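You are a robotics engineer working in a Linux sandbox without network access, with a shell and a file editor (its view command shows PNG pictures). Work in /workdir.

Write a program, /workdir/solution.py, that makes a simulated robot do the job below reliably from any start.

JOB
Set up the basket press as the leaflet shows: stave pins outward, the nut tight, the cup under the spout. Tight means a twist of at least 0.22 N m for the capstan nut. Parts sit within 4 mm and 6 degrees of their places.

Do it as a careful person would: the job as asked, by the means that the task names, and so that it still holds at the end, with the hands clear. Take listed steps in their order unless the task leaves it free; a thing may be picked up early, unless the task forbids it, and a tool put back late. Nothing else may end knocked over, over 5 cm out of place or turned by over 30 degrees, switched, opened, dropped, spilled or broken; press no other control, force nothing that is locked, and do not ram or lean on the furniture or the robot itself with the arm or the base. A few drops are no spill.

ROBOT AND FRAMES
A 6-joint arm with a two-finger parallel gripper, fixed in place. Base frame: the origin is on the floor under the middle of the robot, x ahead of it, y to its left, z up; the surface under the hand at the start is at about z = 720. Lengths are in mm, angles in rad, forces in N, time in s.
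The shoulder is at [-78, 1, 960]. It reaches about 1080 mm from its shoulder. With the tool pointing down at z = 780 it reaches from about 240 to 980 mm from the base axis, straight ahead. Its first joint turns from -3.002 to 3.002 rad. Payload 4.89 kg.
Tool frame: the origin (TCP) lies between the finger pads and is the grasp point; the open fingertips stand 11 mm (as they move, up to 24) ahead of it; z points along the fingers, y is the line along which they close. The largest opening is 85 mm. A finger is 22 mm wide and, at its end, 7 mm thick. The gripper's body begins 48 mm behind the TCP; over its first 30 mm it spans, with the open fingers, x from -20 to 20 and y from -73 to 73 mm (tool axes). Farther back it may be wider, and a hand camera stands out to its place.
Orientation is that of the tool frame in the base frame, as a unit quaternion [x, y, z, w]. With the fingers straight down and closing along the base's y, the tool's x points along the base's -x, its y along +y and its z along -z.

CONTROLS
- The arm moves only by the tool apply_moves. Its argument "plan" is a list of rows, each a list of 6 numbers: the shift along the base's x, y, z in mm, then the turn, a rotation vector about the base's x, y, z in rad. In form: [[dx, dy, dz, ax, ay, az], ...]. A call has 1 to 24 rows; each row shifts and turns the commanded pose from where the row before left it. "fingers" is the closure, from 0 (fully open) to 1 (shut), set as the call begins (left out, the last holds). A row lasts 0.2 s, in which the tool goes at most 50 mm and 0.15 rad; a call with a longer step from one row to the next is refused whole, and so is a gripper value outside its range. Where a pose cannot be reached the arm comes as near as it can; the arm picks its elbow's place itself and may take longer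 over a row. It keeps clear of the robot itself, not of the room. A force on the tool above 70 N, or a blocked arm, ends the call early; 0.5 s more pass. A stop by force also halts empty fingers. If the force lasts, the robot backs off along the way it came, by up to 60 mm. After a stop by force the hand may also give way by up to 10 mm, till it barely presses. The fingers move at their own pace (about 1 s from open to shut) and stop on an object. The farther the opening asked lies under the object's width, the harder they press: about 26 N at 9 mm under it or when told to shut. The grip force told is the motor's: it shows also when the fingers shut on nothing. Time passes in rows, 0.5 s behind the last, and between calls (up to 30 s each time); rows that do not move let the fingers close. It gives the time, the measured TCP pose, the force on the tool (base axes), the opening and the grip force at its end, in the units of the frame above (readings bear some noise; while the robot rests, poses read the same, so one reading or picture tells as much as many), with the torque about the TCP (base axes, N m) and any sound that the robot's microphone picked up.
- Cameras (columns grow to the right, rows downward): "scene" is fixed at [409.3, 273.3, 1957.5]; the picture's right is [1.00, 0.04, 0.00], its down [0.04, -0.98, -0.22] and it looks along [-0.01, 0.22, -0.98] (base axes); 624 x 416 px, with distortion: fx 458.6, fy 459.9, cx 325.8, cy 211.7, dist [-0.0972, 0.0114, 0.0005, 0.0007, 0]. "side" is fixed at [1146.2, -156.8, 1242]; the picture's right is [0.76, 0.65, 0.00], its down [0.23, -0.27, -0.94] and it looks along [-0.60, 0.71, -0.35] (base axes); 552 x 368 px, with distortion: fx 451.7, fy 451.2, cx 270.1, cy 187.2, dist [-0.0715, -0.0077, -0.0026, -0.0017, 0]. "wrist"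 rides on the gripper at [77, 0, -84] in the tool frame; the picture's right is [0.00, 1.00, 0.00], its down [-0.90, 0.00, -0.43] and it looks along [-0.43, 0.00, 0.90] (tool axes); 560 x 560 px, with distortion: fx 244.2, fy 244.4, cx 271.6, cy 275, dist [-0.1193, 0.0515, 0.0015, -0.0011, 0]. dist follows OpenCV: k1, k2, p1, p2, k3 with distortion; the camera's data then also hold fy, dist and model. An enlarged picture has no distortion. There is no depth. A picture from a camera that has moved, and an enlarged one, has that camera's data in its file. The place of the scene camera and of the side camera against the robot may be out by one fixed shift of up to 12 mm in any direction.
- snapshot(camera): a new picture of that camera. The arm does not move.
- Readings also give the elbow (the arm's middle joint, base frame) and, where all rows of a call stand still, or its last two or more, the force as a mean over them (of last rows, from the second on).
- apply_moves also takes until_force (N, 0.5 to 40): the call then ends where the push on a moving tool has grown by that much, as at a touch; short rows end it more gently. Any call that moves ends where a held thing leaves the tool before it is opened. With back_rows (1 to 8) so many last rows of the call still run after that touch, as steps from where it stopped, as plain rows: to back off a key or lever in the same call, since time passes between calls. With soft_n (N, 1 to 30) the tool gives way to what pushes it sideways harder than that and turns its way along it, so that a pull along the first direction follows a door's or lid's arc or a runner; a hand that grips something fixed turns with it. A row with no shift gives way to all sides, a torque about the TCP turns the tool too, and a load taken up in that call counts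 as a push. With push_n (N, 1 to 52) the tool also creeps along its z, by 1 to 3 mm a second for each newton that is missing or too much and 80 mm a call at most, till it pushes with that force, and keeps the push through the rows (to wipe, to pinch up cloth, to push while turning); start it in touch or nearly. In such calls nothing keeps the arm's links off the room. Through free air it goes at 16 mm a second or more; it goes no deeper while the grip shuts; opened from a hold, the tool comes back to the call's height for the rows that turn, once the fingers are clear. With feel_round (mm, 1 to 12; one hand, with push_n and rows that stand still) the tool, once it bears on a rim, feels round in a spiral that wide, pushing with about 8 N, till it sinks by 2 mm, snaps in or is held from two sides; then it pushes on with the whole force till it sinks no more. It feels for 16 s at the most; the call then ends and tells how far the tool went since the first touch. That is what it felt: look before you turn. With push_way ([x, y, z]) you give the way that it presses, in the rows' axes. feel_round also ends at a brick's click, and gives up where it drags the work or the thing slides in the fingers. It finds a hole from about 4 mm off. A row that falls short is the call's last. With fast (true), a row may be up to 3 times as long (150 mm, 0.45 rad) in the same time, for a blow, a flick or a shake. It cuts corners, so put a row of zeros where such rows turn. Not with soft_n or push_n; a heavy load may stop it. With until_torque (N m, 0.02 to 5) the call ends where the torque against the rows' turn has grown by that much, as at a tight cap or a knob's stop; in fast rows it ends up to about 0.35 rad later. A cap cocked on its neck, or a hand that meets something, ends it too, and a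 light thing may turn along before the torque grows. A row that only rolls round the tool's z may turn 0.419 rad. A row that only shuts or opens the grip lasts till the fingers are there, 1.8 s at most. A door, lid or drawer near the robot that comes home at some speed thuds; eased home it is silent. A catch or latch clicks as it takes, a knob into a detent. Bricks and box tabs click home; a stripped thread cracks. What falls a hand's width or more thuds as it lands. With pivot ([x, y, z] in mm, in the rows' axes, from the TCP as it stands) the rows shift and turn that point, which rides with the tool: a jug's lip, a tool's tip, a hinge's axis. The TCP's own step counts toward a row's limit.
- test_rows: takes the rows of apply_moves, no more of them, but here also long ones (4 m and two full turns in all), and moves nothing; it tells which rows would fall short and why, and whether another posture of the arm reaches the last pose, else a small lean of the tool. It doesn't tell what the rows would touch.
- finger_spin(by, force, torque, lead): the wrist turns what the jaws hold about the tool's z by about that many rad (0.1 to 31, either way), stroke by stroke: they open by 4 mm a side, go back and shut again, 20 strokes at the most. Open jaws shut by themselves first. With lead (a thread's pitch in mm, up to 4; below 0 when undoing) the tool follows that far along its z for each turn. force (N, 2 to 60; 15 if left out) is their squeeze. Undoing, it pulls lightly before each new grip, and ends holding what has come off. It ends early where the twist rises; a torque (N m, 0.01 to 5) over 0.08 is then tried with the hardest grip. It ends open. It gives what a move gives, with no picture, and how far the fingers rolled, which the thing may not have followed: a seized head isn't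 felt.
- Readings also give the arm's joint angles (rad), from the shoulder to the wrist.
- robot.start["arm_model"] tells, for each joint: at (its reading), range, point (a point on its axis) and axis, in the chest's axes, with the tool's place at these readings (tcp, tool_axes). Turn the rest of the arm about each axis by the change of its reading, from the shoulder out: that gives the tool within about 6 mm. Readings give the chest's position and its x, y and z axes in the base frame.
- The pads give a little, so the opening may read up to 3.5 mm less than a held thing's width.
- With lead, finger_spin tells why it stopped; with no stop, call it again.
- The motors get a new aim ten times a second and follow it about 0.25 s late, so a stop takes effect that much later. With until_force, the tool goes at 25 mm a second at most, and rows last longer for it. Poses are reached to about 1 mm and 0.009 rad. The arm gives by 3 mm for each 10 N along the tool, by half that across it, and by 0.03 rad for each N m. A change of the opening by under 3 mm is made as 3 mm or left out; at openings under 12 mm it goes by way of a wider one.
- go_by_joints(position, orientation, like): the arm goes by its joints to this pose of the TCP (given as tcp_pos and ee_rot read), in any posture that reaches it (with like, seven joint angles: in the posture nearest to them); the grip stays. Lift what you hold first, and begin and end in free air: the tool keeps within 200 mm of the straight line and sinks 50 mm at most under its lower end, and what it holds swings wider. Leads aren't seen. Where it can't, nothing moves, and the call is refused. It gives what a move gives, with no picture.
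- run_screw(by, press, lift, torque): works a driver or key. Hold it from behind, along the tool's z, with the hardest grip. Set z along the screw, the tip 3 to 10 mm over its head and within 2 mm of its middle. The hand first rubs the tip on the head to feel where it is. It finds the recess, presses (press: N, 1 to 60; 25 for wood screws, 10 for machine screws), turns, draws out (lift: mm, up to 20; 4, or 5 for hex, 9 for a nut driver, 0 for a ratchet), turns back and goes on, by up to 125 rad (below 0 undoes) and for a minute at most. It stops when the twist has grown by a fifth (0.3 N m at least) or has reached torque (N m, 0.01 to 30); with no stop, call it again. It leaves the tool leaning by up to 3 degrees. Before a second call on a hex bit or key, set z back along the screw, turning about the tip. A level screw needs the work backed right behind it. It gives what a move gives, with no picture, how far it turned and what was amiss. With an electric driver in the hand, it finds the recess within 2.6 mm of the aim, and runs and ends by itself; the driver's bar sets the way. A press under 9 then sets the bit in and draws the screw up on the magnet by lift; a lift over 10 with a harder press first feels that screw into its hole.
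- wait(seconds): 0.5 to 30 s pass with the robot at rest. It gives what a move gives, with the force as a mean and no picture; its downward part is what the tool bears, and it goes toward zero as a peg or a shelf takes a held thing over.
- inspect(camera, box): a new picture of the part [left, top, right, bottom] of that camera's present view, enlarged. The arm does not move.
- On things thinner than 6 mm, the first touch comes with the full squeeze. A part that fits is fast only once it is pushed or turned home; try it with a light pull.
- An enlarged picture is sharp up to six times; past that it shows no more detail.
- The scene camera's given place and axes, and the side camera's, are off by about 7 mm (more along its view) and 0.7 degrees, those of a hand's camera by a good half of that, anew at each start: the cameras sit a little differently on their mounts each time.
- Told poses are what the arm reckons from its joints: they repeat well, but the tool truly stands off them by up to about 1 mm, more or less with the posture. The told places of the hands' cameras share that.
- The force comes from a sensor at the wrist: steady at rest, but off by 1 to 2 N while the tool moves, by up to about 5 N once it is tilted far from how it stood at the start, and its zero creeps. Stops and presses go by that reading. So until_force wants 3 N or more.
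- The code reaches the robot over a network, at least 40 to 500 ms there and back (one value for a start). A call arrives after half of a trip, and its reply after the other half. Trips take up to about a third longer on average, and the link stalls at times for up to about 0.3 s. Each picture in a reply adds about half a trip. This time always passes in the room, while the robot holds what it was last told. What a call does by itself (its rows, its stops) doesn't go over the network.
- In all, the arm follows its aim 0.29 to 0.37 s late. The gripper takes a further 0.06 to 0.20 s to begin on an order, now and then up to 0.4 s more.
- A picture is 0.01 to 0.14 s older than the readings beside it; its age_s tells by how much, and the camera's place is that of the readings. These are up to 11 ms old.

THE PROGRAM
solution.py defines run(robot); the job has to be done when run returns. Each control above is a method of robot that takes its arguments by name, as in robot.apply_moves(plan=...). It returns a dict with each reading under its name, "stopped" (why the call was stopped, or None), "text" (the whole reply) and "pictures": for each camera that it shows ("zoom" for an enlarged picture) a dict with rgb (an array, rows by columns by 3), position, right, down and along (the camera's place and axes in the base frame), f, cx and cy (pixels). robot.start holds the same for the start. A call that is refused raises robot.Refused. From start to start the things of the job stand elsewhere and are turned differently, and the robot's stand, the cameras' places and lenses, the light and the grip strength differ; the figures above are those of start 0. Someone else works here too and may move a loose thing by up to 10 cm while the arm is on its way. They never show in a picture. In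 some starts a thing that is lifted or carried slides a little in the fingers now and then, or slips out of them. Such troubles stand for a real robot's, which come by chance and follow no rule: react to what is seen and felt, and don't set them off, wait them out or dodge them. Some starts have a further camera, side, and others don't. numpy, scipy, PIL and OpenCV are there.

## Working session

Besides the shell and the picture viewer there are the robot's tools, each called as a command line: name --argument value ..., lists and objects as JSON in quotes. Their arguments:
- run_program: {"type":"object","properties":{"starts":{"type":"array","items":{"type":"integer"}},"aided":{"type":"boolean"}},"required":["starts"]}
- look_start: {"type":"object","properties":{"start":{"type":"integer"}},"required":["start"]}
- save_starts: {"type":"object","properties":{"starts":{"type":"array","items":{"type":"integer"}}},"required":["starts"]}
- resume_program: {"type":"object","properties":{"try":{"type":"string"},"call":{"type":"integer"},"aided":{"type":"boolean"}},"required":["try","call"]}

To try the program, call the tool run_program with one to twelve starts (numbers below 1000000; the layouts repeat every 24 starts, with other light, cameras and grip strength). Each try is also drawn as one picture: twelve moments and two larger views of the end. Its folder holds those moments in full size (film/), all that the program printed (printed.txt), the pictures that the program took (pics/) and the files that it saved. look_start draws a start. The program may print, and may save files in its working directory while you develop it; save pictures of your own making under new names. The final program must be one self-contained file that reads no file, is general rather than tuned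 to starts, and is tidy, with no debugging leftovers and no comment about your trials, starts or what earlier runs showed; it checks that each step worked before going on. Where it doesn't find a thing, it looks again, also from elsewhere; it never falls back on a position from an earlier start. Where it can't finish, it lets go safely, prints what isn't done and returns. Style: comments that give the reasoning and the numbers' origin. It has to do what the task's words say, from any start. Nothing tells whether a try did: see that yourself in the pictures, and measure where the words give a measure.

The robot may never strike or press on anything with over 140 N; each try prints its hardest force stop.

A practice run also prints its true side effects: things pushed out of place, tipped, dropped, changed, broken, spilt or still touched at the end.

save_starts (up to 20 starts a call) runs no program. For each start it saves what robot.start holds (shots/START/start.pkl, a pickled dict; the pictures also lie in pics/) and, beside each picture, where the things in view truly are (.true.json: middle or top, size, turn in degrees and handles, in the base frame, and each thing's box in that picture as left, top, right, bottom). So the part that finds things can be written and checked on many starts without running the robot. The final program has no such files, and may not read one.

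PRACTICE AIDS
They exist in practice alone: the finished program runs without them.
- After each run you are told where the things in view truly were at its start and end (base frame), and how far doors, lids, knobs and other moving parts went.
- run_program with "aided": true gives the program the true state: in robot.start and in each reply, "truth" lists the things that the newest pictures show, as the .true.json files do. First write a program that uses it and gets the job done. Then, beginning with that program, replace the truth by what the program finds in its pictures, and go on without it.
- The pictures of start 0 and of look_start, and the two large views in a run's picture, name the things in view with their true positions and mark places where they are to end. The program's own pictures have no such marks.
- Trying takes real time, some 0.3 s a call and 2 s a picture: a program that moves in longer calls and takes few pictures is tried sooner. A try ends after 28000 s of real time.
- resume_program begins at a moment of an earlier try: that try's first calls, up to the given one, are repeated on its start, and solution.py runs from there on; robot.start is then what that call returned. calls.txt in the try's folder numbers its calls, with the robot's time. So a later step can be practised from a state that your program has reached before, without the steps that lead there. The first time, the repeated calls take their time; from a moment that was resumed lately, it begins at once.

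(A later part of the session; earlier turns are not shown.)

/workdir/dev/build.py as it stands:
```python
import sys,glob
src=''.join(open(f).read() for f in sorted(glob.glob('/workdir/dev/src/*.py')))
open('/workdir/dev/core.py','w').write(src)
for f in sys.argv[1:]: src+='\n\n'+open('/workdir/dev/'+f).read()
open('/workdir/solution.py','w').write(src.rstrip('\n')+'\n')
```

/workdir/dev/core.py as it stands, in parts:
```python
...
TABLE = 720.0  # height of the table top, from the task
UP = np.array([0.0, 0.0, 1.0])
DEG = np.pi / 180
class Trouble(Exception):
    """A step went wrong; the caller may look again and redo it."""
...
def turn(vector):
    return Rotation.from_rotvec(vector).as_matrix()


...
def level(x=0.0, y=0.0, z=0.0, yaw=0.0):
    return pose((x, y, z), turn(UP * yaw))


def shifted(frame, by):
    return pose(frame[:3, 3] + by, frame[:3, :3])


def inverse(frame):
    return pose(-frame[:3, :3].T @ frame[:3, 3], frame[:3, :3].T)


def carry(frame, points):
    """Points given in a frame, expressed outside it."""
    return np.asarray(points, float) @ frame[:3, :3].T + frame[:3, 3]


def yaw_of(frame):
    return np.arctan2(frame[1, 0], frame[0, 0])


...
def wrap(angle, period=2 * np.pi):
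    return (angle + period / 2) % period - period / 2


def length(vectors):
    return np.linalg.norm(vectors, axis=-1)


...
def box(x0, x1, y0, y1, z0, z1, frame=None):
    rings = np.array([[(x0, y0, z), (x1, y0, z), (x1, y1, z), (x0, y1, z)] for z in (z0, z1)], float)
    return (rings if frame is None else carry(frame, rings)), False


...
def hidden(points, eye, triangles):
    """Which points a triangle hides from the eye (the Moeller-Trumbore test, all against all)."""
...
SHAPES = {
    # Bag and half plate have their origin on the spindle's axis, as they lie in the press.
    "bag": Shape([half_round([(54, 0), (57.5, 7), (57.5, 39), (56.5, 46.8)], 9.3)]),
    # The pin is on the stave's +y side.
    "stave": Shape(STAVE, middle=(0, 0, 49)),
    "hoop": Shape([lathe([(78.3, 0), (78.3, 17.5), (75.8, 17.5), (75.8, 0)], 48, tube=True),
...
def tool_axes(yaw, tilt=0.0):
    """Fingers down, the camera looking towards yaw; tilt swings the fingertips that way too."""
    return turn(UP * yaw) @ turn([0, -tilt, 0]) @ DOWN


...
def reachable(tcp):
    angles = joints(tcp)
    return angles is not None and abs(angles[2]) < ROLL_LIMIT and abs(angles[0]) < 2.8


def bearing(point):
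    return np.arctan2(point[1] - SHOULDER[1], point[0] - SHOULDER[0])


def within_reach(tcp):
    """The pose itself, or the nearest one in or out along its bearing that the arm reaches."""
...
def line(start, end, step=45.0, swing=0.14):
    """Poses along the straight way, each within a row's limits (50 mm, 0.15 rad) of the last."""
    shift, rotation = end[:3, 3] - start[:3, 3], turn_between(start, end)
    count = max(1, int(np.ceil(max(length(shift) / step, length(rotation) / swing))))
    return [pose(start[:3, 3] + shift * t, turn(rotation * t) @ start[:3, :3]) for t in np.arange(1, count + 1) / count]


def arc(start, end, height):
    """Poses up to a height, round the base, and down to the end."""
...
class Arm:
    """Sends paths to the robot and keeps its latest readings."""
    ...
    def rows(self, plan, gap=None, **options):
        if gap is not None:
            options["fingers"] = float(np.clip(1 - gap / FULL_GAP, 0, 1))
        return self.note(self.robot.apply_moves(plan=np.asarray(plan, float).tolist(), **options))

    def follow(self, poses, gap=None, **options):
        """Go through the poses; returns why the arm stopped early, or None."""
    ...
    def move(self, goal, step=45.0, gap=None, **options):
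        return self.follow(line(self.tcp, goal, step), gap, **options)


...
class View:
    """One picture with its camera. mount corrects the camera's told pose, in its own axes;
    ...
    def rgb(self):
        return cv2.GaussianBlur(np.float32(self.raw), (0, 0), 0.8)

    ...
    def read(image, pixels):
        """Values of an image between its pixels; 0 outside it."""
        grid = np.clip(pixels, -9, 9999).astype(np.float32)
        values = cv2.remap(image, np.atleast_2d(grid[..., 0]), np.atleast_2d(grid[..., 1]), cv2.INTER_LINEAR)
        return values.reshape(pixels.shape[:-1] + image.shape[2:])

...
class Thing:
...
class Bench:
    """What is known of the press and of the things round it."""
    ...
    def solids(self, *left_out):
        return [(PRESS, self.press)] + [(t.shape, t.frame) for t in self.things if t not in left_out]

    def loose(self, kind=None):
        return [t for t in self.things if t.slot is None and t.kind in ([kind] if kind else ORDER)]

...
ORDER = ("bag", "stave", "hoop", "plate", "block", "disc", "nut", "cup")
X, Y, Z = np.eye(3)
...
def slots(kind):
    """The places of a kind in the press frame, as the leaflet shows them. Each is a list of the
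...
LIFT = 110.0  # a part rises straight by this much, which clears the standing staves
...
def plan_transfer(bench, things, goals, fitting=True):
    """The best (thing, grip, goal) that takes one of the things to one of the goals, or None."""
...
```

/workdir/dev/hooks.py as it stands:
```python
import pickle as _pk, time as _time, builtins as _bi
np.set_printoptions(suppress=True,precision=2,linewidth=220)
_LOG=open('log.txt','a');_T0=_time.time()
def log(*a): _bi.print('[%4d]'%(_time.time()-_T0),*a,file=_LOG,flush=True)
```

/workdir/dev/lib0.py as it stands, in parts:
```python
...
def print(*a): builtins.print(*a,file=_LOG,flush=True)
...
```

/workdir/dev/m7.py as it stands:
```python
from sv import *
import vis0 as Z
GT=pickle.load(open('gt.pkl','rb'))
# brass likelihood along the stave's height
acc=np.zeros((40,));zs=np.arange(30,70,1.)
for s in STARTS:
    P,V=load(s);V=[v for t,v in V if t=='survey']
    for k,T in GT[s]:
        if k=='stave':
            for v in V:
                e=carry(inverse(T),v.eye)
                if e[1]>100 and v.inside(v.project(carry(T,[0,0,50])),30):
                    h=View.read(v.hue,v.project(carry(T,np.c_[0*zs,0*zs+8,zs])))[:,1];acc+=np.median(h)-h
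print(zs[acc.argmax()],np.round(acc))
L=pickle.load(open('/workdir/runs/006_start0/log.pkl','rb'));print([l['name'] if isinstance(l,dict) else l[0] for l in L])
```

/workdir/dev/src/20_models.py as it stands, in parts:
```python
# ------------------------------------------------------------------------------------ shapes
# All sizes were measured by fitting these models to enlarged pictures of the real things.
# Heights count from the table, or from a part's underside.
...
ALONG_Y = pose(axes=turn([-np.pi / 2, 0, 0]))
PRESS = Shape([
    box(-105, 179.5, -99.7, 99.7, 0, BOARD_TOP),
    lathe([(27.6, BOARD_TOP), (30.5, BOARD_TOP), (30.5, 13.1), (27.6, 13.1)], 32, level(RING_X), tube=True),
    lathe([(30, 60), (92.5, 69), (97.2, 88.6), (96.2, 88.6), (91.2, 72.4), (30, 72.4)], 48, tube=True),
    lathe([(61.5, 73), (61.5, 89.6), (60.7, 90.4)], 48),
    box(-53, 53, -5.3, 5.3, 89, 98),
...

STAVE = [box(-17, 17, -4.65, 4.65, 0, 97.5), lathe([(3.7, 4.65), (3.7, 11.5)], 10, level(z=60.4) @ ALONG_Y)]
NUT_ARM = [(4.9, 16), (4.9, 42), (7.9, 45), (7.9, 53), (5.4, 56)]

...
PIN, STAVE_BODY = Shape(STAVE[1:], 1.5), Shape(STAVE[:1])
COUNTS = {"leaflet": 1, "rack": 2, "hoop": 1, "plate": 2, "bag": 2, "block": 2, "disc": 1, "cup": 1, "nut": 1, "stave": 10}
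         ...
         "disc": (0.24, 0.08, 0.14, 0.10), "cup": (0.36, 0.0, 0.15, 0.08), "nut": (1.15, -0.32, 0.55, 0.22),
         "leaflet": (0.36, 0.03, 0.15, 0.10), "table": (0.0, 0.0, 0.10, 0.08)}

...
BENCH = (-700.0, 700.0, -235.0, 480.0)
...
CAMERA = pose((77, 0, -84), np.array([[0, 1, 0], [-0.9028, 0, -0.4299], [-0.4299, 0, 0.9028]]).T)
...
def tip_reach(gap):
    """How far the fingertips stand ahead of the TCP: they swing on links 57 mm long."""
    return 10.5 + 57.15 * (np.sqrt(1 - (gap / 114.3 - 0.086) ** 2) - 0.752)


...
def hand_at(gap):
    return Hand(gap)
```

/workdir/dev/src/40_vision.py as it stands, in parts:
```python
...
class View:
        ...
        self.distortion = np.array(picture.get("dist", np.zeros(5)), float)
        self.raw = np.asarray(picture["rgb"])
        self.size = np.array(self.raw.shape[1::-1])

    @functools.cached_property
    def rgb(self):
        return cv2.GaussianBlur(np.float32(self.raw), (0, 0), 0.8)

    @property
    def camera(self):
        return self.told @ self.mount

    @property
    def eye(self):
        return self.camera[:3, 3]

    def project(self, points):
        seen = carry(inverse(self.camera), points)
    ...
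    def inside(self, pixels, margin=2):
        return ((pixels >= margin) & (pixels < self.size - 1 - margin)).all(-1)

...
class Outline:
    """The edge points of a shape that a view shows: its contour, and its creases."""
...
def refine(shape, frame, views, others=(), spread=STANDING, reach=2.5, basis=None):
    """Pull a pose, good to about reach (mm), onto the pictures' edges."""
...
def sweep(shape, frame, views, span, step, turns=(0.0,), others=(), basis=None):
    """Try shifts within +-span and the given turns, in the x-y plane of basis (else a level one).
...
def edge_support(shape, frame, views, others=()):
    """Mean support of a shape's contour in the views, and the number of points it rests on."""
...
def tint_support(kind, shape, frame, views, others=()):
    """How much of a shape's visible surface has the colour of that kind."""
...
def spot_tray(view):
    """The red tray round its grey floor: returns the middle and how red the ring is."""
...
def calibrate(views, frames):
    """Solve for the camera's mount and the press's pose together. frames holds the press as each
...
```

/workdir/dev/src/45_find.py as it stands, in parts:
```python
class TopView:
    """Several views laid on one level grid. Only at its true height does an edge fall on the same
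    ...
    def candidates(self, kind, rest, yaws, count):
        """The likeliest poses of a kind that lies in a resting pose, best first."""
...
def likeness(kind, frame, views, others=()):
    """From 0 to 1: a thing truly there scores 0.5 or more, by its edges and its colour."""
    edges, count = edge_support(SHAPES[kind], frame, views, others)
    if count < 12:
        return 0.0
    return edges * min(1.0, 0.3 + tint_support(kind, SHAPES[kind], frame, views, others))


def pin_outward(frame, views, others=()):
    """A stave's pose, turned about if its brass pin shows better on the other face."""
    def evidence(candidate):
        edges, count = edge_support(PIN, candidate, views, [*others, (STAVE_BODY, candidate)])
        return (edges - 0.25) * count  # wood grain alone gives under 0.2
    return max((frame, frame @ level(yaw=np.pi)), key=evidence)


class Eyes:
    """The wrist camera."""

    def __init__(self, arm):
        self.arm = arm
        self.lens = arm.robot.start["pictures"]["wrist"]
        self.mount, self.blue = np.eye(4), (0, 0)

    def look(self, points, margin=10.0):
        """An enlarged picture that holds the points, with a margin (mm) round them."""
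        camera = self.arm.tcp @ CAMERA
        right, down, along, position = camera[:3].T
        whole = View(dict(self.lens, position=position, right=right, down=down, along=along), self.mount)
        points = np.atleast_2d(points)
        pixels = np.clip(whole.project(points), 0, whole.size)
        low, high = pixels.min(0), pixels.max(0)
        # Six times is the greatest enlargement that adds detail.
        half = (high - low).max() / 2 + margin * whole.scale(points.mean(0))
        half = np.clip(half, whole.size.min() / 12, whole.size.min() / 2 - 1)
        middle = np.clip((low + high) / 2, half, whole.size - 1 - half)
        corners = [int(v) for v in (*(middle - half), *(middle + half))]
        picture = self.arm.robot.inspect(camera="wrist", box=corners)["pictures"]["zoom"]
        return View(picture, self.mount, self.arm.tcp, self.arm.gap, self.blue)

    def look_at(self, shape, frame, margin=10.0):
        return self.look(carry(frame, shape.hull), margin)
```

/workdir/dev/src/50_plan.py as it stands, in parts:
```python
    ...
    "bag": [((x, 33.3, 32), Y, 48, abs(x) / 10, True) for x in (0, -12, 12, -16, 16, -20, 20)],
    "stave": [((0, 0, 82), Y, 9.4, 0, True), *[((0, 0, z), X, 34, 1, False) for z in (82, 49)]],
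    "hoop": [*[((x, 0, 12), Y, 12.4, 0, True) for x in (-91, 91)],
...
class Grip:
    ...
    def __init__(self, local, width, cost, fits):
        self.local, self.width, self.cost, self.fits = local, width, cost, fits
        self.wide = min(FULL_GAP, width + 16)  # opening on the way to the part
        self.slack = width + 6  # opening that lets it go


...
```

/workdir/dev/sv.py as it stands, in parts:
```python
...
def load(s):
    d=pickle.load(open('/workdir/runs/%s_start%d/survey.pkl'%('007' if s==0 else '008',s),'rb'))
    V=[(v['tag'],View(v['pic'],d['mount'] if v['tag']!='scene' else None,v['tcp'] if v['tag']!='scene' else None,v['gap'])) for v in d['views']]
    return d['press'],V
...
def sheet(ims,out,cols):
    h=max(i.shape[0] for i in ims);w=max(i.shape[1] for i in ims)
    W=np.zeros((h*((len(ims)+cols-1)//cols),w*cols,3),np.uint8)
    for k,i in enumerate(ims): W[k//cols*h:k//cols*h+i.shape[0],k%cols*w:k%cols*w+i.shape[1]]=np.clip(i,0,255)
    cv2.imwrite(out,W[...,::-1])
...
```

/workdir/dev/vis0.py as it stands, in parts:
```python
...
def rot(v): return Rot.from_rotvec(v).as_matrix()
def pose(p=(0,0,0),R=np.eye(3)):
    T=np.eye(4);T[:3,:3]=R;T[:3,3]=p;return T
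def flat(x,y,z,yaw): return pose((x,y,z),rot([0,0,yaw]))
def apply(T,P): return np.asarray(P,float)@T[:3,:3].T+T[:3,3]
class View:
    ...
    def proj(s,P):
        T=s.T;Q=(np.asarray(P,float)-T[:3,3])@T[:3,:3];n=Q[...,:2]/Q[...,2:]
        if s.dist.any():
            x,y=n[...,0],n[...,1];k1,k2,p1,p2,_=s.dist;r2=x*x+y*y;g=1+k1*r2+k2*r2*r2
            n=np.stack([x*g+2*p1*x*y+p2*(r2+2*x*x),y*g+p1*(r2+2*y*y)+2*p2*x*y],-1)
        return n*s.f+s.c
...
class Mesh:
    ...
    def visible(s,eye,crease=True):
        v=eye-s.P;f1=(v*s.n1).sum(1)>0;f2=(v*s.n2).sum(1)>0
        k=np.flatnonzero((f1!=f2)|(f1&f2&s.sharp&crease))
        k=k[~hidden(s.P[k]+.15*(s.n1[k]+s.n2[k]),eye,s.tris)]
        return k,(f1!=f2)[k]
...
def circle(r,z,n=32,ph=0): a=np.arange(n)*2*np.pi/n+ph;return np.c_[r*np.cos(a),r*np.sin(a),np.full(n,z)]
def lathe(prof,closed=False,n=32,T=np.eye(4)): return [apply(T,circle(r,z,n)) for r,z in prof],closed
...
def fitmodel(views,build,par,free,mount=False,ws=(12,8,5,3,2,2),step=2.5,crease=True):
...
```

```bash
cd /workdir/dev && sed -i 's/acc=np.zeros((40,));zs=np.arange(30,70,1.)/acc=np.zeros((45,));zs=np.arange(50,95,1.)/' m7.py && cat >> m7.py <<'EOF'
d=pickle.load(open('/workdir/runs/007_start0/survey.pkl','rb'));M=d['mount']
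Z.View.mount=np.r_[M[:3,3],Rotation.from_matrix(M[:3,:3]).as_rotvec()]
VV=[Z.View(l['pic'] if isinstance(l,dict) else l[1]) for l in L[12:16]]
T=[T for k,T in GT[0] if k=='stave' and length(T[:2,3]-(358,452))<10][0]
m=SHAPES['stave'];ims=[]
for v in VV:
    im=v.rgb.copy();e=carry(inverse(T),v.T[:3,3]);p=m.edge[m.crease];p=p[~hidden(p+.15*m.beside[m.crease].sum(1),e,m.triangles)]
    for q in v.proj(carry(T,p)): cv2.circle(im,tuple(np.int32(q).tolist()),1,(0,255,0))
    ims.append(cv2.resize(im,None,fx=.7,fy=.7,interpolation=cv2.INTER_AREA))
sheet(ims,'/tmp/a.png',4)
EOF
python3 m7.py | head -2
```

```text
73.0 [-14. -13. -12. -12. -10.  -9.  -7.  -4.  -1.   3.   7.  12.  18.  22.  26.  28.  30.  32.  35.  39.  44.  49.  53.  55.  52.  45.  36.  25.  16.   8.   2.  -2.  -4.  -5.  -6.  -7.  -8.  -8.  -8.
  -9.  -9.  -9.  -9.  -9.  -9.]
```

View /tmp/a.png

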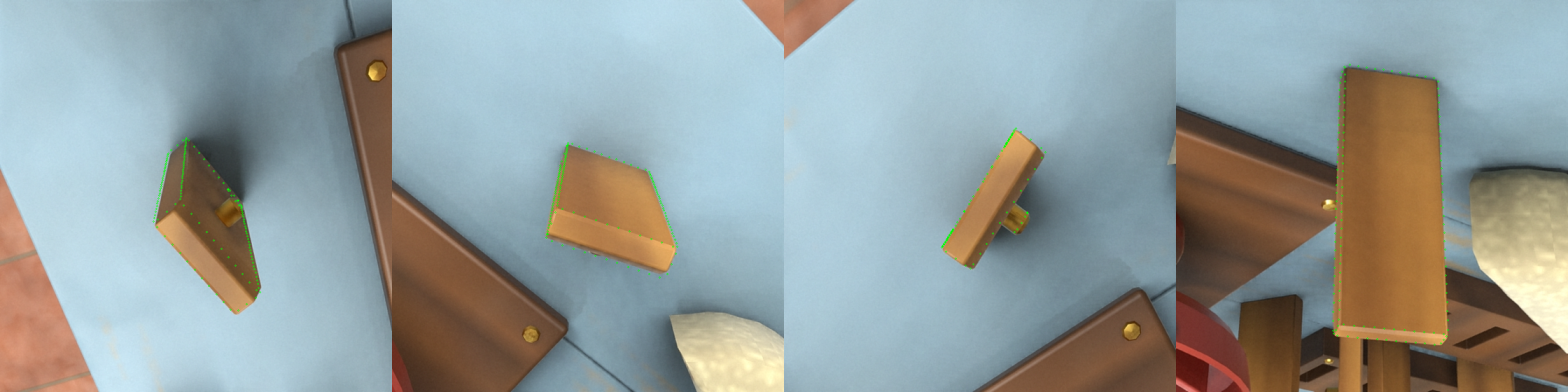

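```bash
cd /workdir/dev && cat > m8.py <<'EOF'
from sv import *
import vis0 as Z
GT=pickle.load(open('gt.pkl','rb'));L=pickle.load(open('/workdir/runs/006_start0/log.pkl','rb'))
d=pickle.load(open('/workdir/runs/007_start0/survey.pkl','rb'));M=d['mount']
Z.View.mount=np.r_[M[:3,3],Rotation.from_matrix(M[:3,:3]).as_rotvec()]
VV=[Z.View(l['pic'] if isinstance(l,dict) else l[1]) for l in L[12:16]]
T=[T for k,T in GT[0] if k=='stave' and length(T[:2,3]-(358,452))<10][0]
def build(p):
    r=lambda w,t,z:[(-w,-t,z),(w,-t,z),(w,t,z),(-w,t,z)]
    return [([r(p['w'],p['t'],0),r(p['w'],p['t'],p['h']-p['c']),r(p['w']-p['c'],p['t']-p['c'],p['h'])],False),Z.lathe([(p['rp'],p['t']),(p['rp'],p['lp'])],n=12,T=Z.pose((0,0,p['zp']),Z.rot([-np.pi/2,0,0])))],Z.flat(p['x'],p['y'],720,p['yaw'])
p=Z.fitmodel(VV,build,dict(x=T[0,3],y=T[1,3],yaw=yaw_of(T),w=17,t=4.6,h=98,c=.8,rp=3.2,lp=12,zp=69),['x','y','yaw','w','t','h','rp','lp','zp'],ws=(8,6,5,3,2,2),step=1.2)
lo,T=build(p);m=Z.Mesh(lo,1.5);ims=[]
for v in VV:
    c=v.proj(Z.apply(T,[0,3,80]));im=cv2.resize(cv2.getRectSubPix(v.rgb,(190,190),tuple(map(float,c))),None,fx=2,fy=2,interpolation=cv2.INTER_CUBIC)
    k,_=m.visible(Z.apply(np.linalg.inv(T),v.T[:3,3]))
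    for q in (v.proj(Z.apply(T,m.P[k]))-c+95)*2: cv2.circle(im,tuple(np.int32(q).tolist()),0,(0,255,0))
    ims.append(im)
sheet(ims,'/tmp/a.png',4)
EOF
python3 m8.py
```

```text
{'x': 358.87, 'y': 453.16, 'yaw': 0.393, 'w': 16.82, 't': 4.93, 'h': 97.67, 'rp': 3.59, 'lp': 11.19, 'zp': 68.48} med px 0.46
```

View /tmp/a.png

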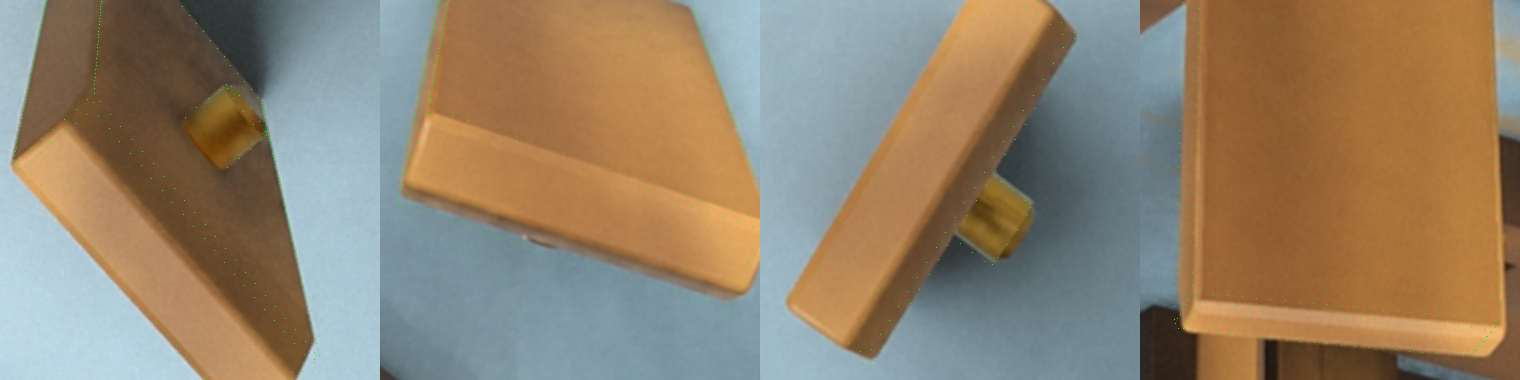

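```bash
cd /workdir/dev && python3 - <<'EOF'
s=open('m8.py').read()
s=s.replace("r=lambda w,t,z:[(-w,-t,z),(w,-t,z),(w,t,z),(-w,t,z)]","r=lambda w,t,z,u=0:[(-w,-t,z),(w,-t,z),(w,t-u,z),(-w,t-u,z)]")
s=s.replace("r(p['w'],p['t'],p['h']-p['c']),r(p['w']-p['c'],p['t']-p['c'],p['h'])","r(p['w'],p['t'],p['h']-p['e']),r(p['w'],p['t'],p['h'],p['d'])")
s=s.replace("c=.8,","e=8,d=3,").replace("'zp'],ws","'zp','e','d'],ws").replace("cv2.circle(im,tuple(np.int32(q).tolist()),0,","cv2.circle(im,tuple(np.int32(q).tolist()),1,").replace("[0,3,80]","[0,3,88]").replace("(190,190)","(250,250)").replace("-c+95)*2","-c+125)*1.55").replace("fx=2,fy=2","fx=1.55,fy=1.55")
s=s.replace("p=Z.fitmodel","_o=Z.Mesh.__init__\ndef _i(s,*a,**k):\n    _o(s,*a,**k);s.sharp=(s.n1*s.n2).sum(1)<.97\nZ.Mesh.__init__=lambda s,*a,**k:(_o(s,*a,**k),setattr(s,'sharp',((s.n1*s.n2).sum(1)<.8)))[0]\np=Z.fitmodel")
open('m8.py','w').write(s)
EOF
python3 m8.py
```

```text
{'x': 358.78, 'y': 453.16, 'yaw': 0.399, 'w': 16.65, 't': 4.97, 'h': 98.46, 'rp': 3.46, 'lp': 12.04, 'zp': 68.89, 'e': 5.36, 'd': 2.96} med px 0.41
```

View /tmp/a.png

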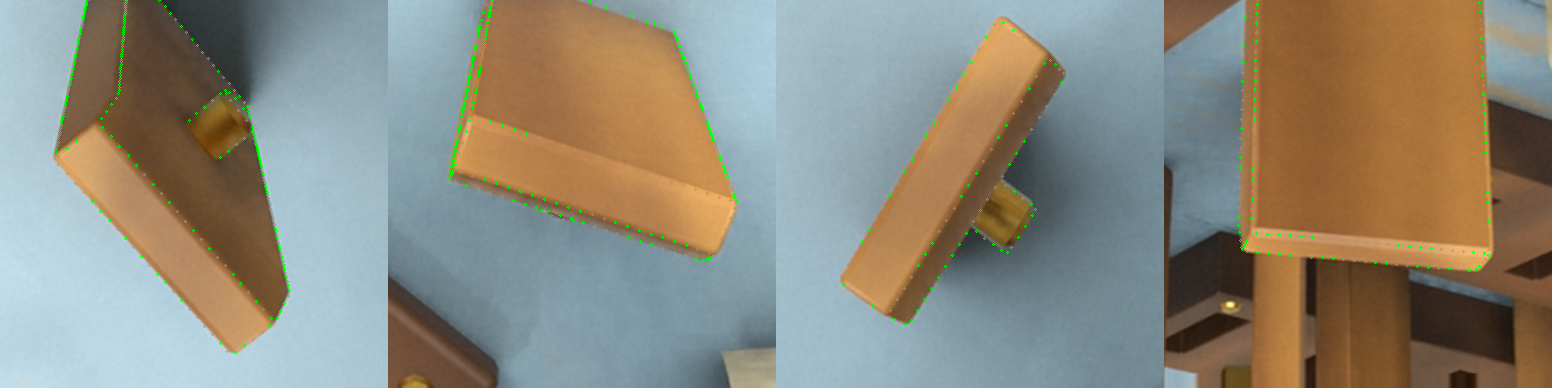

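```bash
cd /workdir/dev && python3 - <<'EOF'
p='/workdir/dev/src/20_models.py';s=open(p).read()
s=s.replace('''STAVE = [box(-17, 17, -4.65, 4.65, 0, 97.5), lathe([(3.7, 4.65), (3.7, 11.5)], 10, level(z=60.4) @ ALONG_Y)]
''','''STAVE = [(np.array([[(-16.8, -5, z), (16.8, -5, z), (16.8, y, z), (-16.8, y, z)]
                    for y, z in ((5, 0), (5, 92.7), (2, 98))], float), False),  # tapered at the top
         lathe([(3.5, 5), (3.5, 12)], 10, level(z=68.7) @ ALONG_Y)]
''')
open(p,'w').write(s)
p='/workdir/dev/src/50_plan.py';s=open(p).read()
s=s.replace('((0, 0, 82), Y, 9.4, 0, True)','((0, 0, 85), Y, 10, 0, True)').replace('136.1','144.2')
s=s.replace('''        self.slack = width + 6  # opening that lets it go''','''        self.slack = width + 5  # opening that lets it go''')
open(p,'w').write(s)
EOF
python3 build.py hooks.py e4.py; python3 t5.py 2>&1 | head -3; python3 - <<'EOF'
s=open('/workdir/dev/t9.py').read().replace('60.4','68.7');open('/workdir/dev/t9.py','w').write(s)
EOF
python3 t9.py | tail -4
```

```text
0 st0.77/0.9 st0.79/1.2 st0.78/1.3 st0.79/1.1 st0.78/1.0 st0.84/1.3 st0.67/0.6 st0.76/1.1 st0.69/1.6 st0.64/1.1 ba0.76/2.0 ba0.80/1.7 pl0.80/1.3 pl0.78/0.3 bl0.83/0.9 bl0.79/1.2 ho0.72/0.9 di0.71/0.8 cu0.74/1.2 nu0.73/0.8
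1 st0.76/0.9 st0.78/0.2 st0.76/1.8 st0.78/1.1 st0.75/0.7 st0.76/0.8 st0.73/0.5 st0.74/0.8 st0.71/0.7 st0.78/1.6 ba0.76/1.9 ba0.68/1.0 pl0.80/0.2 pl0.75/0.9 bl0.79/0.7 bl0.74/0.5 ho0.69/3.2 di0.66/0.5 cu0.67/0.9 nu0.71/1.0
2 st0.68/1.2 st0.81/1.3 st0.73/1.2 st0.73/1.0 st0.64/1.3 st0.66/1.4 st0.75/0.6 st0.79/1.5 st0.80/1.7 st0.82/1.2 ba0.68/0.9 ba0.76/1.3 pl0.76/0.9 pl0.77/0.7 bl0.82/0.7 bl0.75/1.4 ho0.63/2.1 di0.70/0.3 cu0.73/1.0 nu0.68/1.2
 [  0.37  70.     0.6  200.    -0.11  25.     0.    90.  ]
 [  0.39  44.     0.53 130.    -0.17  21.     0.    68.  ]
 [  0.47  34.     0.43 103.    -0.08  52.     0.   182.  ]]
0.9461538461538461 0.9846153846153847 [0.   0.   0.   0.   0.   0.   0.   0.1  0.11 0.12 0.15 0.15]
```

```bash
cd /workdir/dev && python3 - <<'EOF'
p='/workdir/dev/src/45_find.py';s=open(p).read()
old=s[s.index('def pin_outward('):s.index('class Eyes')]
new='''def pin_outward(frame, views, others=()):
    """A stave's pose, turned about if its pin shows better on the other face."""
    def evidence(candidate):
        screen = [*others, (STAVE_BODY, candidate)]
        edges, count = edge_support(PIN, candidate, views, screen)
        return (edges + tint_support("pin", PIN, candidate, views, screen) - 0.25) * count  # wood scores under 0.25
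    return max((frame, frame @ level(yaw=np.pi)), key=evidence)


def fit(kind, frame, views, others=(), span=4.0, turns=(0.0,)):
    """A resting thing's pose near a guess, and how like the thing the pictures are there."""
    shape = SHAPES[kind]
    middle = carry(frame, shape.middle)
    views = sorted((v for v in views if v.inside(v.project(middle), 10)), key=lambda v: length(v.eye - middle))[:5]
    frame = refine(shape, sweep(shape, frame, views, span, 1.0 if span < 9 else 2.0, turns, others), views, others)
    if kind == "stave":
        frame = refine(shape, pin_outward(frame, views, others), views, others)
    return frame, likeness(kind, frame, views, others)


'''
s=s.replace(old,new)
open(p,'w').write(s)
p='/workdir/dev/src/20_models.py';s=open(p).read()
s=s.replace('"leaflet": (0.36, 0.03, 0.15, 0.10), ','"leaflet": (0.36, 0.03, 0.15, 0.10), "pin": (1.1, -0.5, 0.7, 0.3), ')
open(p,'w').write(s)
EOF
cat > src/60_job.py <<'EOF'
# ----------------------------------------------------------------------------------- the job

SAFE = TABLE + 275  # nothing on the bench is higher: the leaflet's top is at 268, the spindle's at 235
SURE = 0.45  # least likeness of a thing that is taken for found
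# In the pads a part can slide two ways and turn about the closing line; the rest is held firm.
IN_HAND = (2.0, 2.0, 0.3, 0.01, 0.01, 0.05)


def viewpoint(point, distance, heading=0.0):
    """A tool pose whose camera looks at a point about as steeply as the arm's reach allows."""
    for tilt, swing in sorted(itertools.product(range(-15, 46, 5), (0, -45, 45, -90, 90, -135, 135)),
                              key=lambda option: abs(option[0]) + abs(option[1]) / 10):
        axes = tool_axes(wrap(bearing(point) + heading + swing * DEG), tilt * DEG)
        sight = axes @ (-0.1, 0, 0.995)  # the middle of the picture's upper half, which the fingers leave free
        tcp = pose(point - distance * sight - axes @ CAMERA[:3, 3], axes)
        tcp[2, 3] = max(tcp[2, 3], SAFE + 30)
        if reachable(tcp):
            return tcp
    return within_reach(tcp)


class Job:
    def __init__(self, robot):
        self.robot, self.arm = robot, Arm(robot)
        self.eyes = Eyes(self.arm)
        self.bench = None
        self.load, self.held = None, None  # the thing in the hand, and its pose in the tool frame

    # ---- moving

    def travel(self, goal, gap=None):
        """Up, over everything, and down to a pose."""
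        points = hand_at(0).corners
        if self.load:
            points = np.r_[points, carry(self.held, self.load.shape.hull)]
        under = max(-(points @ end[2, :3]).min() for end in (self.arm.tcp, goal))
        self.check(self.arm.follow(arc(self.arm.tcp, goal, SAFE + under), gap))

    def check(self, stopped):
        if stopped:
            raise Trouble(stopped)

    # ---- finding things

    def find_press(self):
        """Find the press in the scene picture, then calibrate the wrist camera on it from four sides."""
        place, _ = spot_tray(View(self.robot.snapshot(camera="scene")["pictures"]["scene"]))
        heading, views, frames = bearing(place), [], []
        for spin, ahead, side, height in ((2.3, 70, -60, 410), (0.8, 130, 60, 390), (-0.8, 0, -60, 420), (-2.3, 70, 60, 400)):
            axes = tool_axes(heading + spin)
            eye = place + turn(UP * (heading + spin)) @ (-ahead, side, height)
            self.travel(within_reach(pose(eye - axes @ CAMERA[:3, 3], axes)))
            view = self.eyes.look(place + 70 * UP, 165)
            place, _ = spot_tray(view)
            if frames:
                frame = level(*place, yaw_of(frames[-1]))
            else:
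                frame = sweep(PRESS, level(*place), [view], 4, 2, np.arange(0, 360, 3) * DEG)
            frame = sweep(PRESS, frame, [view], 6, 1.5, (-0.03, 0, 0.03))
            frames.append(refine(PRESS, frame, [view], spread=(20, 20, 8, 1e-6, 1e-6, 0.1)))
            views.append(view)
        press, self.eyes.mount, _ = calibrate(views, frames)
        self.bench = Bench(press)
        return edge_support(PRESS, press, views)[0]

    def survey(self, points, distance=440.0, heading=0.0):
        views = []
        for point in points:
            self.travel(viewpoint(point, distance, heading))
            views.append(self.eyes.look(point, 0.57 * distance))
        return views

    def find_parts(self):
        press = self.bench.press
        columns = np.arange(-540, 540, 175)
        points = [(x, y, 0) for y, way in ((-150, 1), (30, -1), (210, 1)) for x in columns[::way]]
        views = self.survey(carry(press, points))
        # The table's blue is the bluest half of what the bench shows.
        grid = carry(press, [(x, y, 0) for x in np.arange(*BENCH[:2], 15) for y in np.arange(BENCH[2], 200, 15)])
        hues = np.concatenate([View.read(v.hue, v.project(grid)[v.inside(v.project(grid))]) for v in views])
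        self.eyes.blue = np.median(hues[hues[:, 0] < np.percentile(hues[:, 0], 60)], 0)
        views = [v.tinted(self.eyes.blue) for v in views]
        top = TopView(views, press, (BENCH[0] + 20, BENCH[1] - 20, BENCH[2] - 10, BENCH[3] - 60))
        for kind, count in COUNTS.items():
            self.detect(top, kind, count)

    def detect(self, top, kind, count):
        """Add up to count things of a kind that the views show and that aren't known yet."""
        shape = SHAPES[kind]
        rest = pose(-shape.middle * (1, 1, 0))
        yaws = {"rack": [0], "leaflet": np.arange(-14, 15), "disc": [0], "cup": [0]}.get(kind)
        step = np.clip(250 / shape.radius, 3, 10)
        yaws = np.arange(0, 360 if kind in ("bag", "plate", "stave") else 180, step) if yaws is None else yaws
        found = []
        for _, frame in top.candidates(kind, rest, np.array(yaws) * DEG, count + 3):
            found.append(fit(kind, frame, top.views, self.bench.solids(), 3.0, np.array([-0.5, 0, 0.5]) * step * DEG))
        for frame, score in sorted(found, key=lambda f: -f[1]):
            thing = Thing(kind, frame)
            if count and score > (SURE if kind in ORDER else 0.3) and all(length(thing.middle - t.middle) > 20 for t in self.bench.things):
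                self.bench.things.append(thing)
                count -= 1

    def locate(self, thing):
        """Measure a resting thing from where the hand is; False if it isn't there."""
        view = self.eyes.look_at(thing.shape, thing.frame, 20)
        frame, score = fit(thing.kind, thing.frame, [view], self.bench.solids(thing), 4.0, np.array([-4, 0, 4]) * DEG)
        if score > SURE:
            thing.frame = frame
        return score > SURE

    # ---- handling

    def pads(self):
        """Frame between the pads, with z along the closing line."""
        return self.arm.tcp @ pose((0, 0, tip_reach(self.arm.gap) - 10), np.c_[Z, X, Y])

    def measure_load(self, view):
        """Update how the part sits in the hand."""
        thing, others, basis = self.load, self.bench.solids(self.load), self.pads()
        frame = refine(thing.shape, self.arm.tcp @ self.held, [view], others, IN_HAND, 2.0, basis)
        self.held = inverse(self.arm.tcp) @ frame
        return likeness(thing.kind, frame, [view], others)

    def pick(self, thing, grip):
        self.travel(shifted(thing.frame @ grip.local, LIFT * UP), grip.wide)
        if not self.locate(thing):
            raise Trouble(f"the {thing.kind} isn't where it was")
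        goal = thing.frame @ grip.local
        self.check(self.arm.move(shifted(goal, (LIFT - 10) * UP)))
        self.check(self.arm.move(shifted(goal, 10 * UP), until_force=5))
        self.check(self.arm.move(goal, until_force=5))
        self.arm.rows([[0] * 6] * 3, 0)
        if abs(self.arm.gap - grip.width + 1) > 4:
            raise Trouble(f"the fingers closed to {self.arm.gap} mm on the {thing.kind}")
        self.load, self.held = thing, inverse(self.arm.tcp) @ thing.frame
        view = self.eyes.look_at(thing.shape, thing.frame)
        thing.frame = refine(thing.shape, thing.frame, [view], self.bench.solids(thing), (1, 1, 0.1, 0.003, 0.003, 0.05))
        self.held = inverse(self.arm.tcp) @ thing.frame
        self.check(self.arm.move(shifted(self.arm.tcp, 12 * UP), 4))
        self.check(self.arm.move(shifted(goal, LIFT * UP), 25))

    def local_press(self, view):
        """The press as this view shows it, which takes out the arm's error in this posture."""
        others = self.bench.solids(self.load)[1:] + [(self.load.shape, self.arm.tcp @ self.held)]
        return refine(PRESS, self.bench.press, [view], others, (0.7, 0.7, 0.3, 1e-6, 1e-6, 0.001), 1.5)

    def place(self, thing, grip, goal):
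        slot = inverse(self.bench.press) @ goal
        low = carry(goal, thing.shape.hull)[:, 2].min()
        high = {"bag": 150, "stave": 110, "hoop": 100}.get(thing.kind, 80)
        self.travel(shifted(goal, high * UP) @ inverse(self.held))
        self.measure_load(self.eyes.look_at(thing.shape, self.arm.tcp @ self.held))
        goal = self.local_press(self.eyes.look(self.bench.press[:3, 3] + 80 * UP, 110)) @ slot
        self.check(self.arm.move(shifted(goal, (high - 5) * UP) @ inverse(self.held)))
        self.check(self.arm.move(shifted(goal, 24 * UP) @ inverse(self.held), until_force=4))
        self.measure_load(self.eyes.look_at(thing.shape, self.arm.tcp @ self.held))
        goal = self.local_press(self.eyes.look(self.bench.press[:3, 3] + 80 * UP, 110)) @ slot
        self.check(self.arm.move(shifted(goal, 20 * UP) @ inverse(self.held), 2))
        self.arm.move(shifted(goal, -6 * UP) @ inverse(self.held), 2, until_force=4)
        if (self.arm.tcp @ self.held)[2, 3] - goal[2, 3] > 4:
            self.arm.rows([[0] * 6] * 20, push_n=8, feel_round=3, push_way=[0, 0, -1])
        thing.frame = self.arm.tcp @ self.held
        self.arm.rows([[0] * 6] * 3, grip.slack)
        self.load = None
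        self.check(self.arm.move(shifted(self.arm.tcp, 30 * UP), 6))
        self.check(self.arm.move(shifted(self.arm.tcp, 60 * UP), 30))
        thing.slot = slot
        self.locate(thing)


EOF
python3 - <<'EOF'
p='/workdir/dev/src/40_vision.py';s=open(p).read()
s=s.replace('''    @property
    def camera(self):''','''    def tinted(self, blue):
        self.blue = blue
        self.__dict__.pop("hue", None)
        return self

    @property
    def camera(self):''')
open(p,'w').write(s)
EOF
cat > hooks.py <<'EOF'
import pickle as _pk, time as _time, builtins as _bi, traceback as _tb
np.set_printoptions(suppress=True,precision=2,linewidth=220)
_LOG=open('log.txt','a');_T0=_time.time();_JOB=[None];_N=[0]
def log(*a): _bi.print('[%4d]'%(_time.time()-_T0),*a,file=_LOG,flush=True)
def _wrap(owner,name,after=None,before=None):
    f=getattr(owner,name) if owner else globals()[name]
    def g(*a,**k):
        s=before(*a,**k) if before else None
        r=f(*a,**k)
        if after: after(r,s,*a,**k)
        return r
    setattr(owner,name,g) if owner else globals().__setitem__(name,g)
def _d(A,B): return np.r_[(inverse(A)@B)[:3,3],Rotation.from_matrix((inverse(A)@B)[:3,:3]).as_rotvec()/DEG]
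def _draw(view,items,tag):
    im=view.raw.copy()
    for shape,frame,col in items:
        o=Outline(view,shape,frame)
        for q in view.project(carry(frame,o.points)): cv2.circle(im,tuple(np.int32(q*16).tolist()),12,col,-1,cv2.LINE_AA,4)
    _N[0]+=1;cv2.imwrite('v%03d_%s.jpg'%(_N[0],tag),im[...,::-1]);return 'v%03d'%_N[0]
_wrap(Job,'__init__',lambda r,s,j,*a:_JOB.__setitem__(0,j))
def _rows(r,s,arm,plan,gap=None,**k):
    if r['stopped'] or k.get('push_n') or k.get('until_torque') or gap is not None or 'sound' in r['text']:
        extra=[l for l in r['text'].split('\n') if l.split(':')[0] not in('t','tcp_pos','ee_rot','force','mean force','torque','finger_gap','grip_force','joint angles','elbow','chest position','chest axes') and not l.startswith('joints allow')]
        log('     rows t=%.0f'%r['t'],len(plan),gap,k,'->',arm.tcp[:3,3],'F',arm.force,'T',arm.torque,'gap',arm.gap,r['grip_force'],' | '.join(extra).replace('the force on the tool changed by as much as was asked; the commanded pose now lies on the row\'s line, as far along as the tool got','touch')[:260])
_wrap(Arm,'rows',_rows)
EOF
cat > e5.py <<'EOF'
def _fit(r,s,kind,frame,views,*a,**k):
    if len(views)==1: log('   fit',kind,'moved',_d(frame,r[0]),'score %.2f'%r[1],_draw(views[0],[(SHAPES[kind],r[0],(0,255,0))],kind))
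_wrap(None,'fit',_fit)
_wrap(Job,'measure_load',lambda r,s,j,v:log('   load',_d(s,j.held),'score %.2f'%r,_draw(v,[(j.load.shape,j.arm.tcp@j.held,(0,255,0))],'held')),lambda j,v:j.held)
_wrap(Job,'local_press',lambda r,s,j,v:log('   press',_d(j.bench.press,r),_draw(v,[(PRESS,r,(0,255,0))],'press')))
def run(robot):
    j=Job(robot);log('press',j.find_press(),j.bench.press[:3,3]);j.find_parts();B=j.bench;P=B.press
    log([(t.kind,carry(inverse(P),t.middle)[:2].round().tolist()) for t in B.things])
    L=B.loose('cup') and [t for t in B.things if t.kind=='leaflet'][0]
    q=carry(L.frame,[130,25,50]);j.travel(viewpoint(q,300,0));j.eyes.look(q,70)
    for kind in ('bag','stave'):
        free=slots(kind)
        while free:
            r=plan_transfer(B,B.loose(kind),[P@T for sl in free for T in sl])
            if r is None: log('NO PLAN',kind);break
            t,gr,g=r;log(kind,t.middle,'tilt %.0f'%(-np.arcsin((g@gr.local)[2,0])/DEG),'slot',yaw_of(inverse(P)@g)/DEG)
            try:
                j.pick(t,gr);log('   held vs plan',_d(inverse(gr.local),j.held));j.place(t,gr,g);log('   END',_d(g,t.frame))
            except Trouble as e: log('TROUBLE',e);return
            free=[sl for sl in free if not any(np.allclose(P@T,g) for T in sl)]
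EOF
python3 build.py hooks.py e5.py
```

```text
(no output)
```

run_program --starts '[0]'

```text
start 0: the program ran to its end; ended at 502 s after 307 calls; force stops 0; side effects: none; picture: runs/010_start0/film.png
truly, at the start (base frame, mm): press stave middle [252.0, 820.0, 769.0], turned 85.0 degrees; press stave middle [357.0, 455.0, 769.0], turned 23.0 degrees; press stave middle [286.0, 585.0, 769.0], turned -53.0 degrees; press stave middle [115.0, 783.0, 769.0], turned 106.0 degrees; press stave middle [430.0, 769.0, 769.0], turned 69.0 degrees; press stave middle [48.0, 440.0, 769.0], turned 17.0 degrees; press stave middle [289.0, 652.0, 769.0], turned 57.0 degrees; press stave middle [302.0, 748.0, 769.0], turned 33.0 degrees; press stave middle [222.0, 639.0, 769.0], turned -25.0 degrees; press stave middle [142.0, 640.0, 769.0], turned 53.0 degrees; steel hoop middle [831.0, 629.0, 729.0], turned 85.0 degrees; pulp bag middle [-39.0, 493.0, 745.0], turned 61.0 degrees; half plate middle [675.0, 417.0, 734.0], turned -126.0 degrees; pressing block middle [514.0, 406.0, 735.0], turned 93.0 degrees; pulp bag middle [236.0, 480.0, 745.0], turned 154.0 degrees; half plate middle [808.0, 442.0, 734.0], turned -12.0 degrees
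truly, at the end (base frame, mm): press stave middle [416.0, 685.0, 848.0], turned 3.0 degrees; press stave middle [365.0, 591.0, 842.0], turned 108.0 degrees; press stave middle [389.0, 664.0, 842.0], turned 36.0 degrees; press stave middle [375.0, 558.0, 849.0], turned 143.0 degrees; press stave middle [430.0, 769.0, 769.0], turned 69.0 degrees; press stave middle [472.0, 667.0, 841.0], turned -35.0 degrees; press stave middle [364.0, 632.0, 841.0], turned 72.0 degrees; press stave middle [431.0, 539.0, 841.0], turned 179.0 degrees; press stave middle [497.0, 632.0, 841.0], turned -72.0 degrees; press stave middle [498.0, 588.0, 841.0], turned -108.0 degrees; steel hoop middle [831.0, 629.0, 729.0], turned 85.0 degrees; pulp bag middle [432.0, 577.0, 835.0], turned 179.0 degrees; half plate middle [675.0, 417.0, 734.0], turned -126.0 degrees; pressing block middle [514.0, 406.0, 735.0], turned 93.0 degrees; pulp bag middle [430.0, 643.0, 835.0], turned 1.0 degrees; half plate middle [808.0, 442.0, 734.0], turned -12.0 degrees
```

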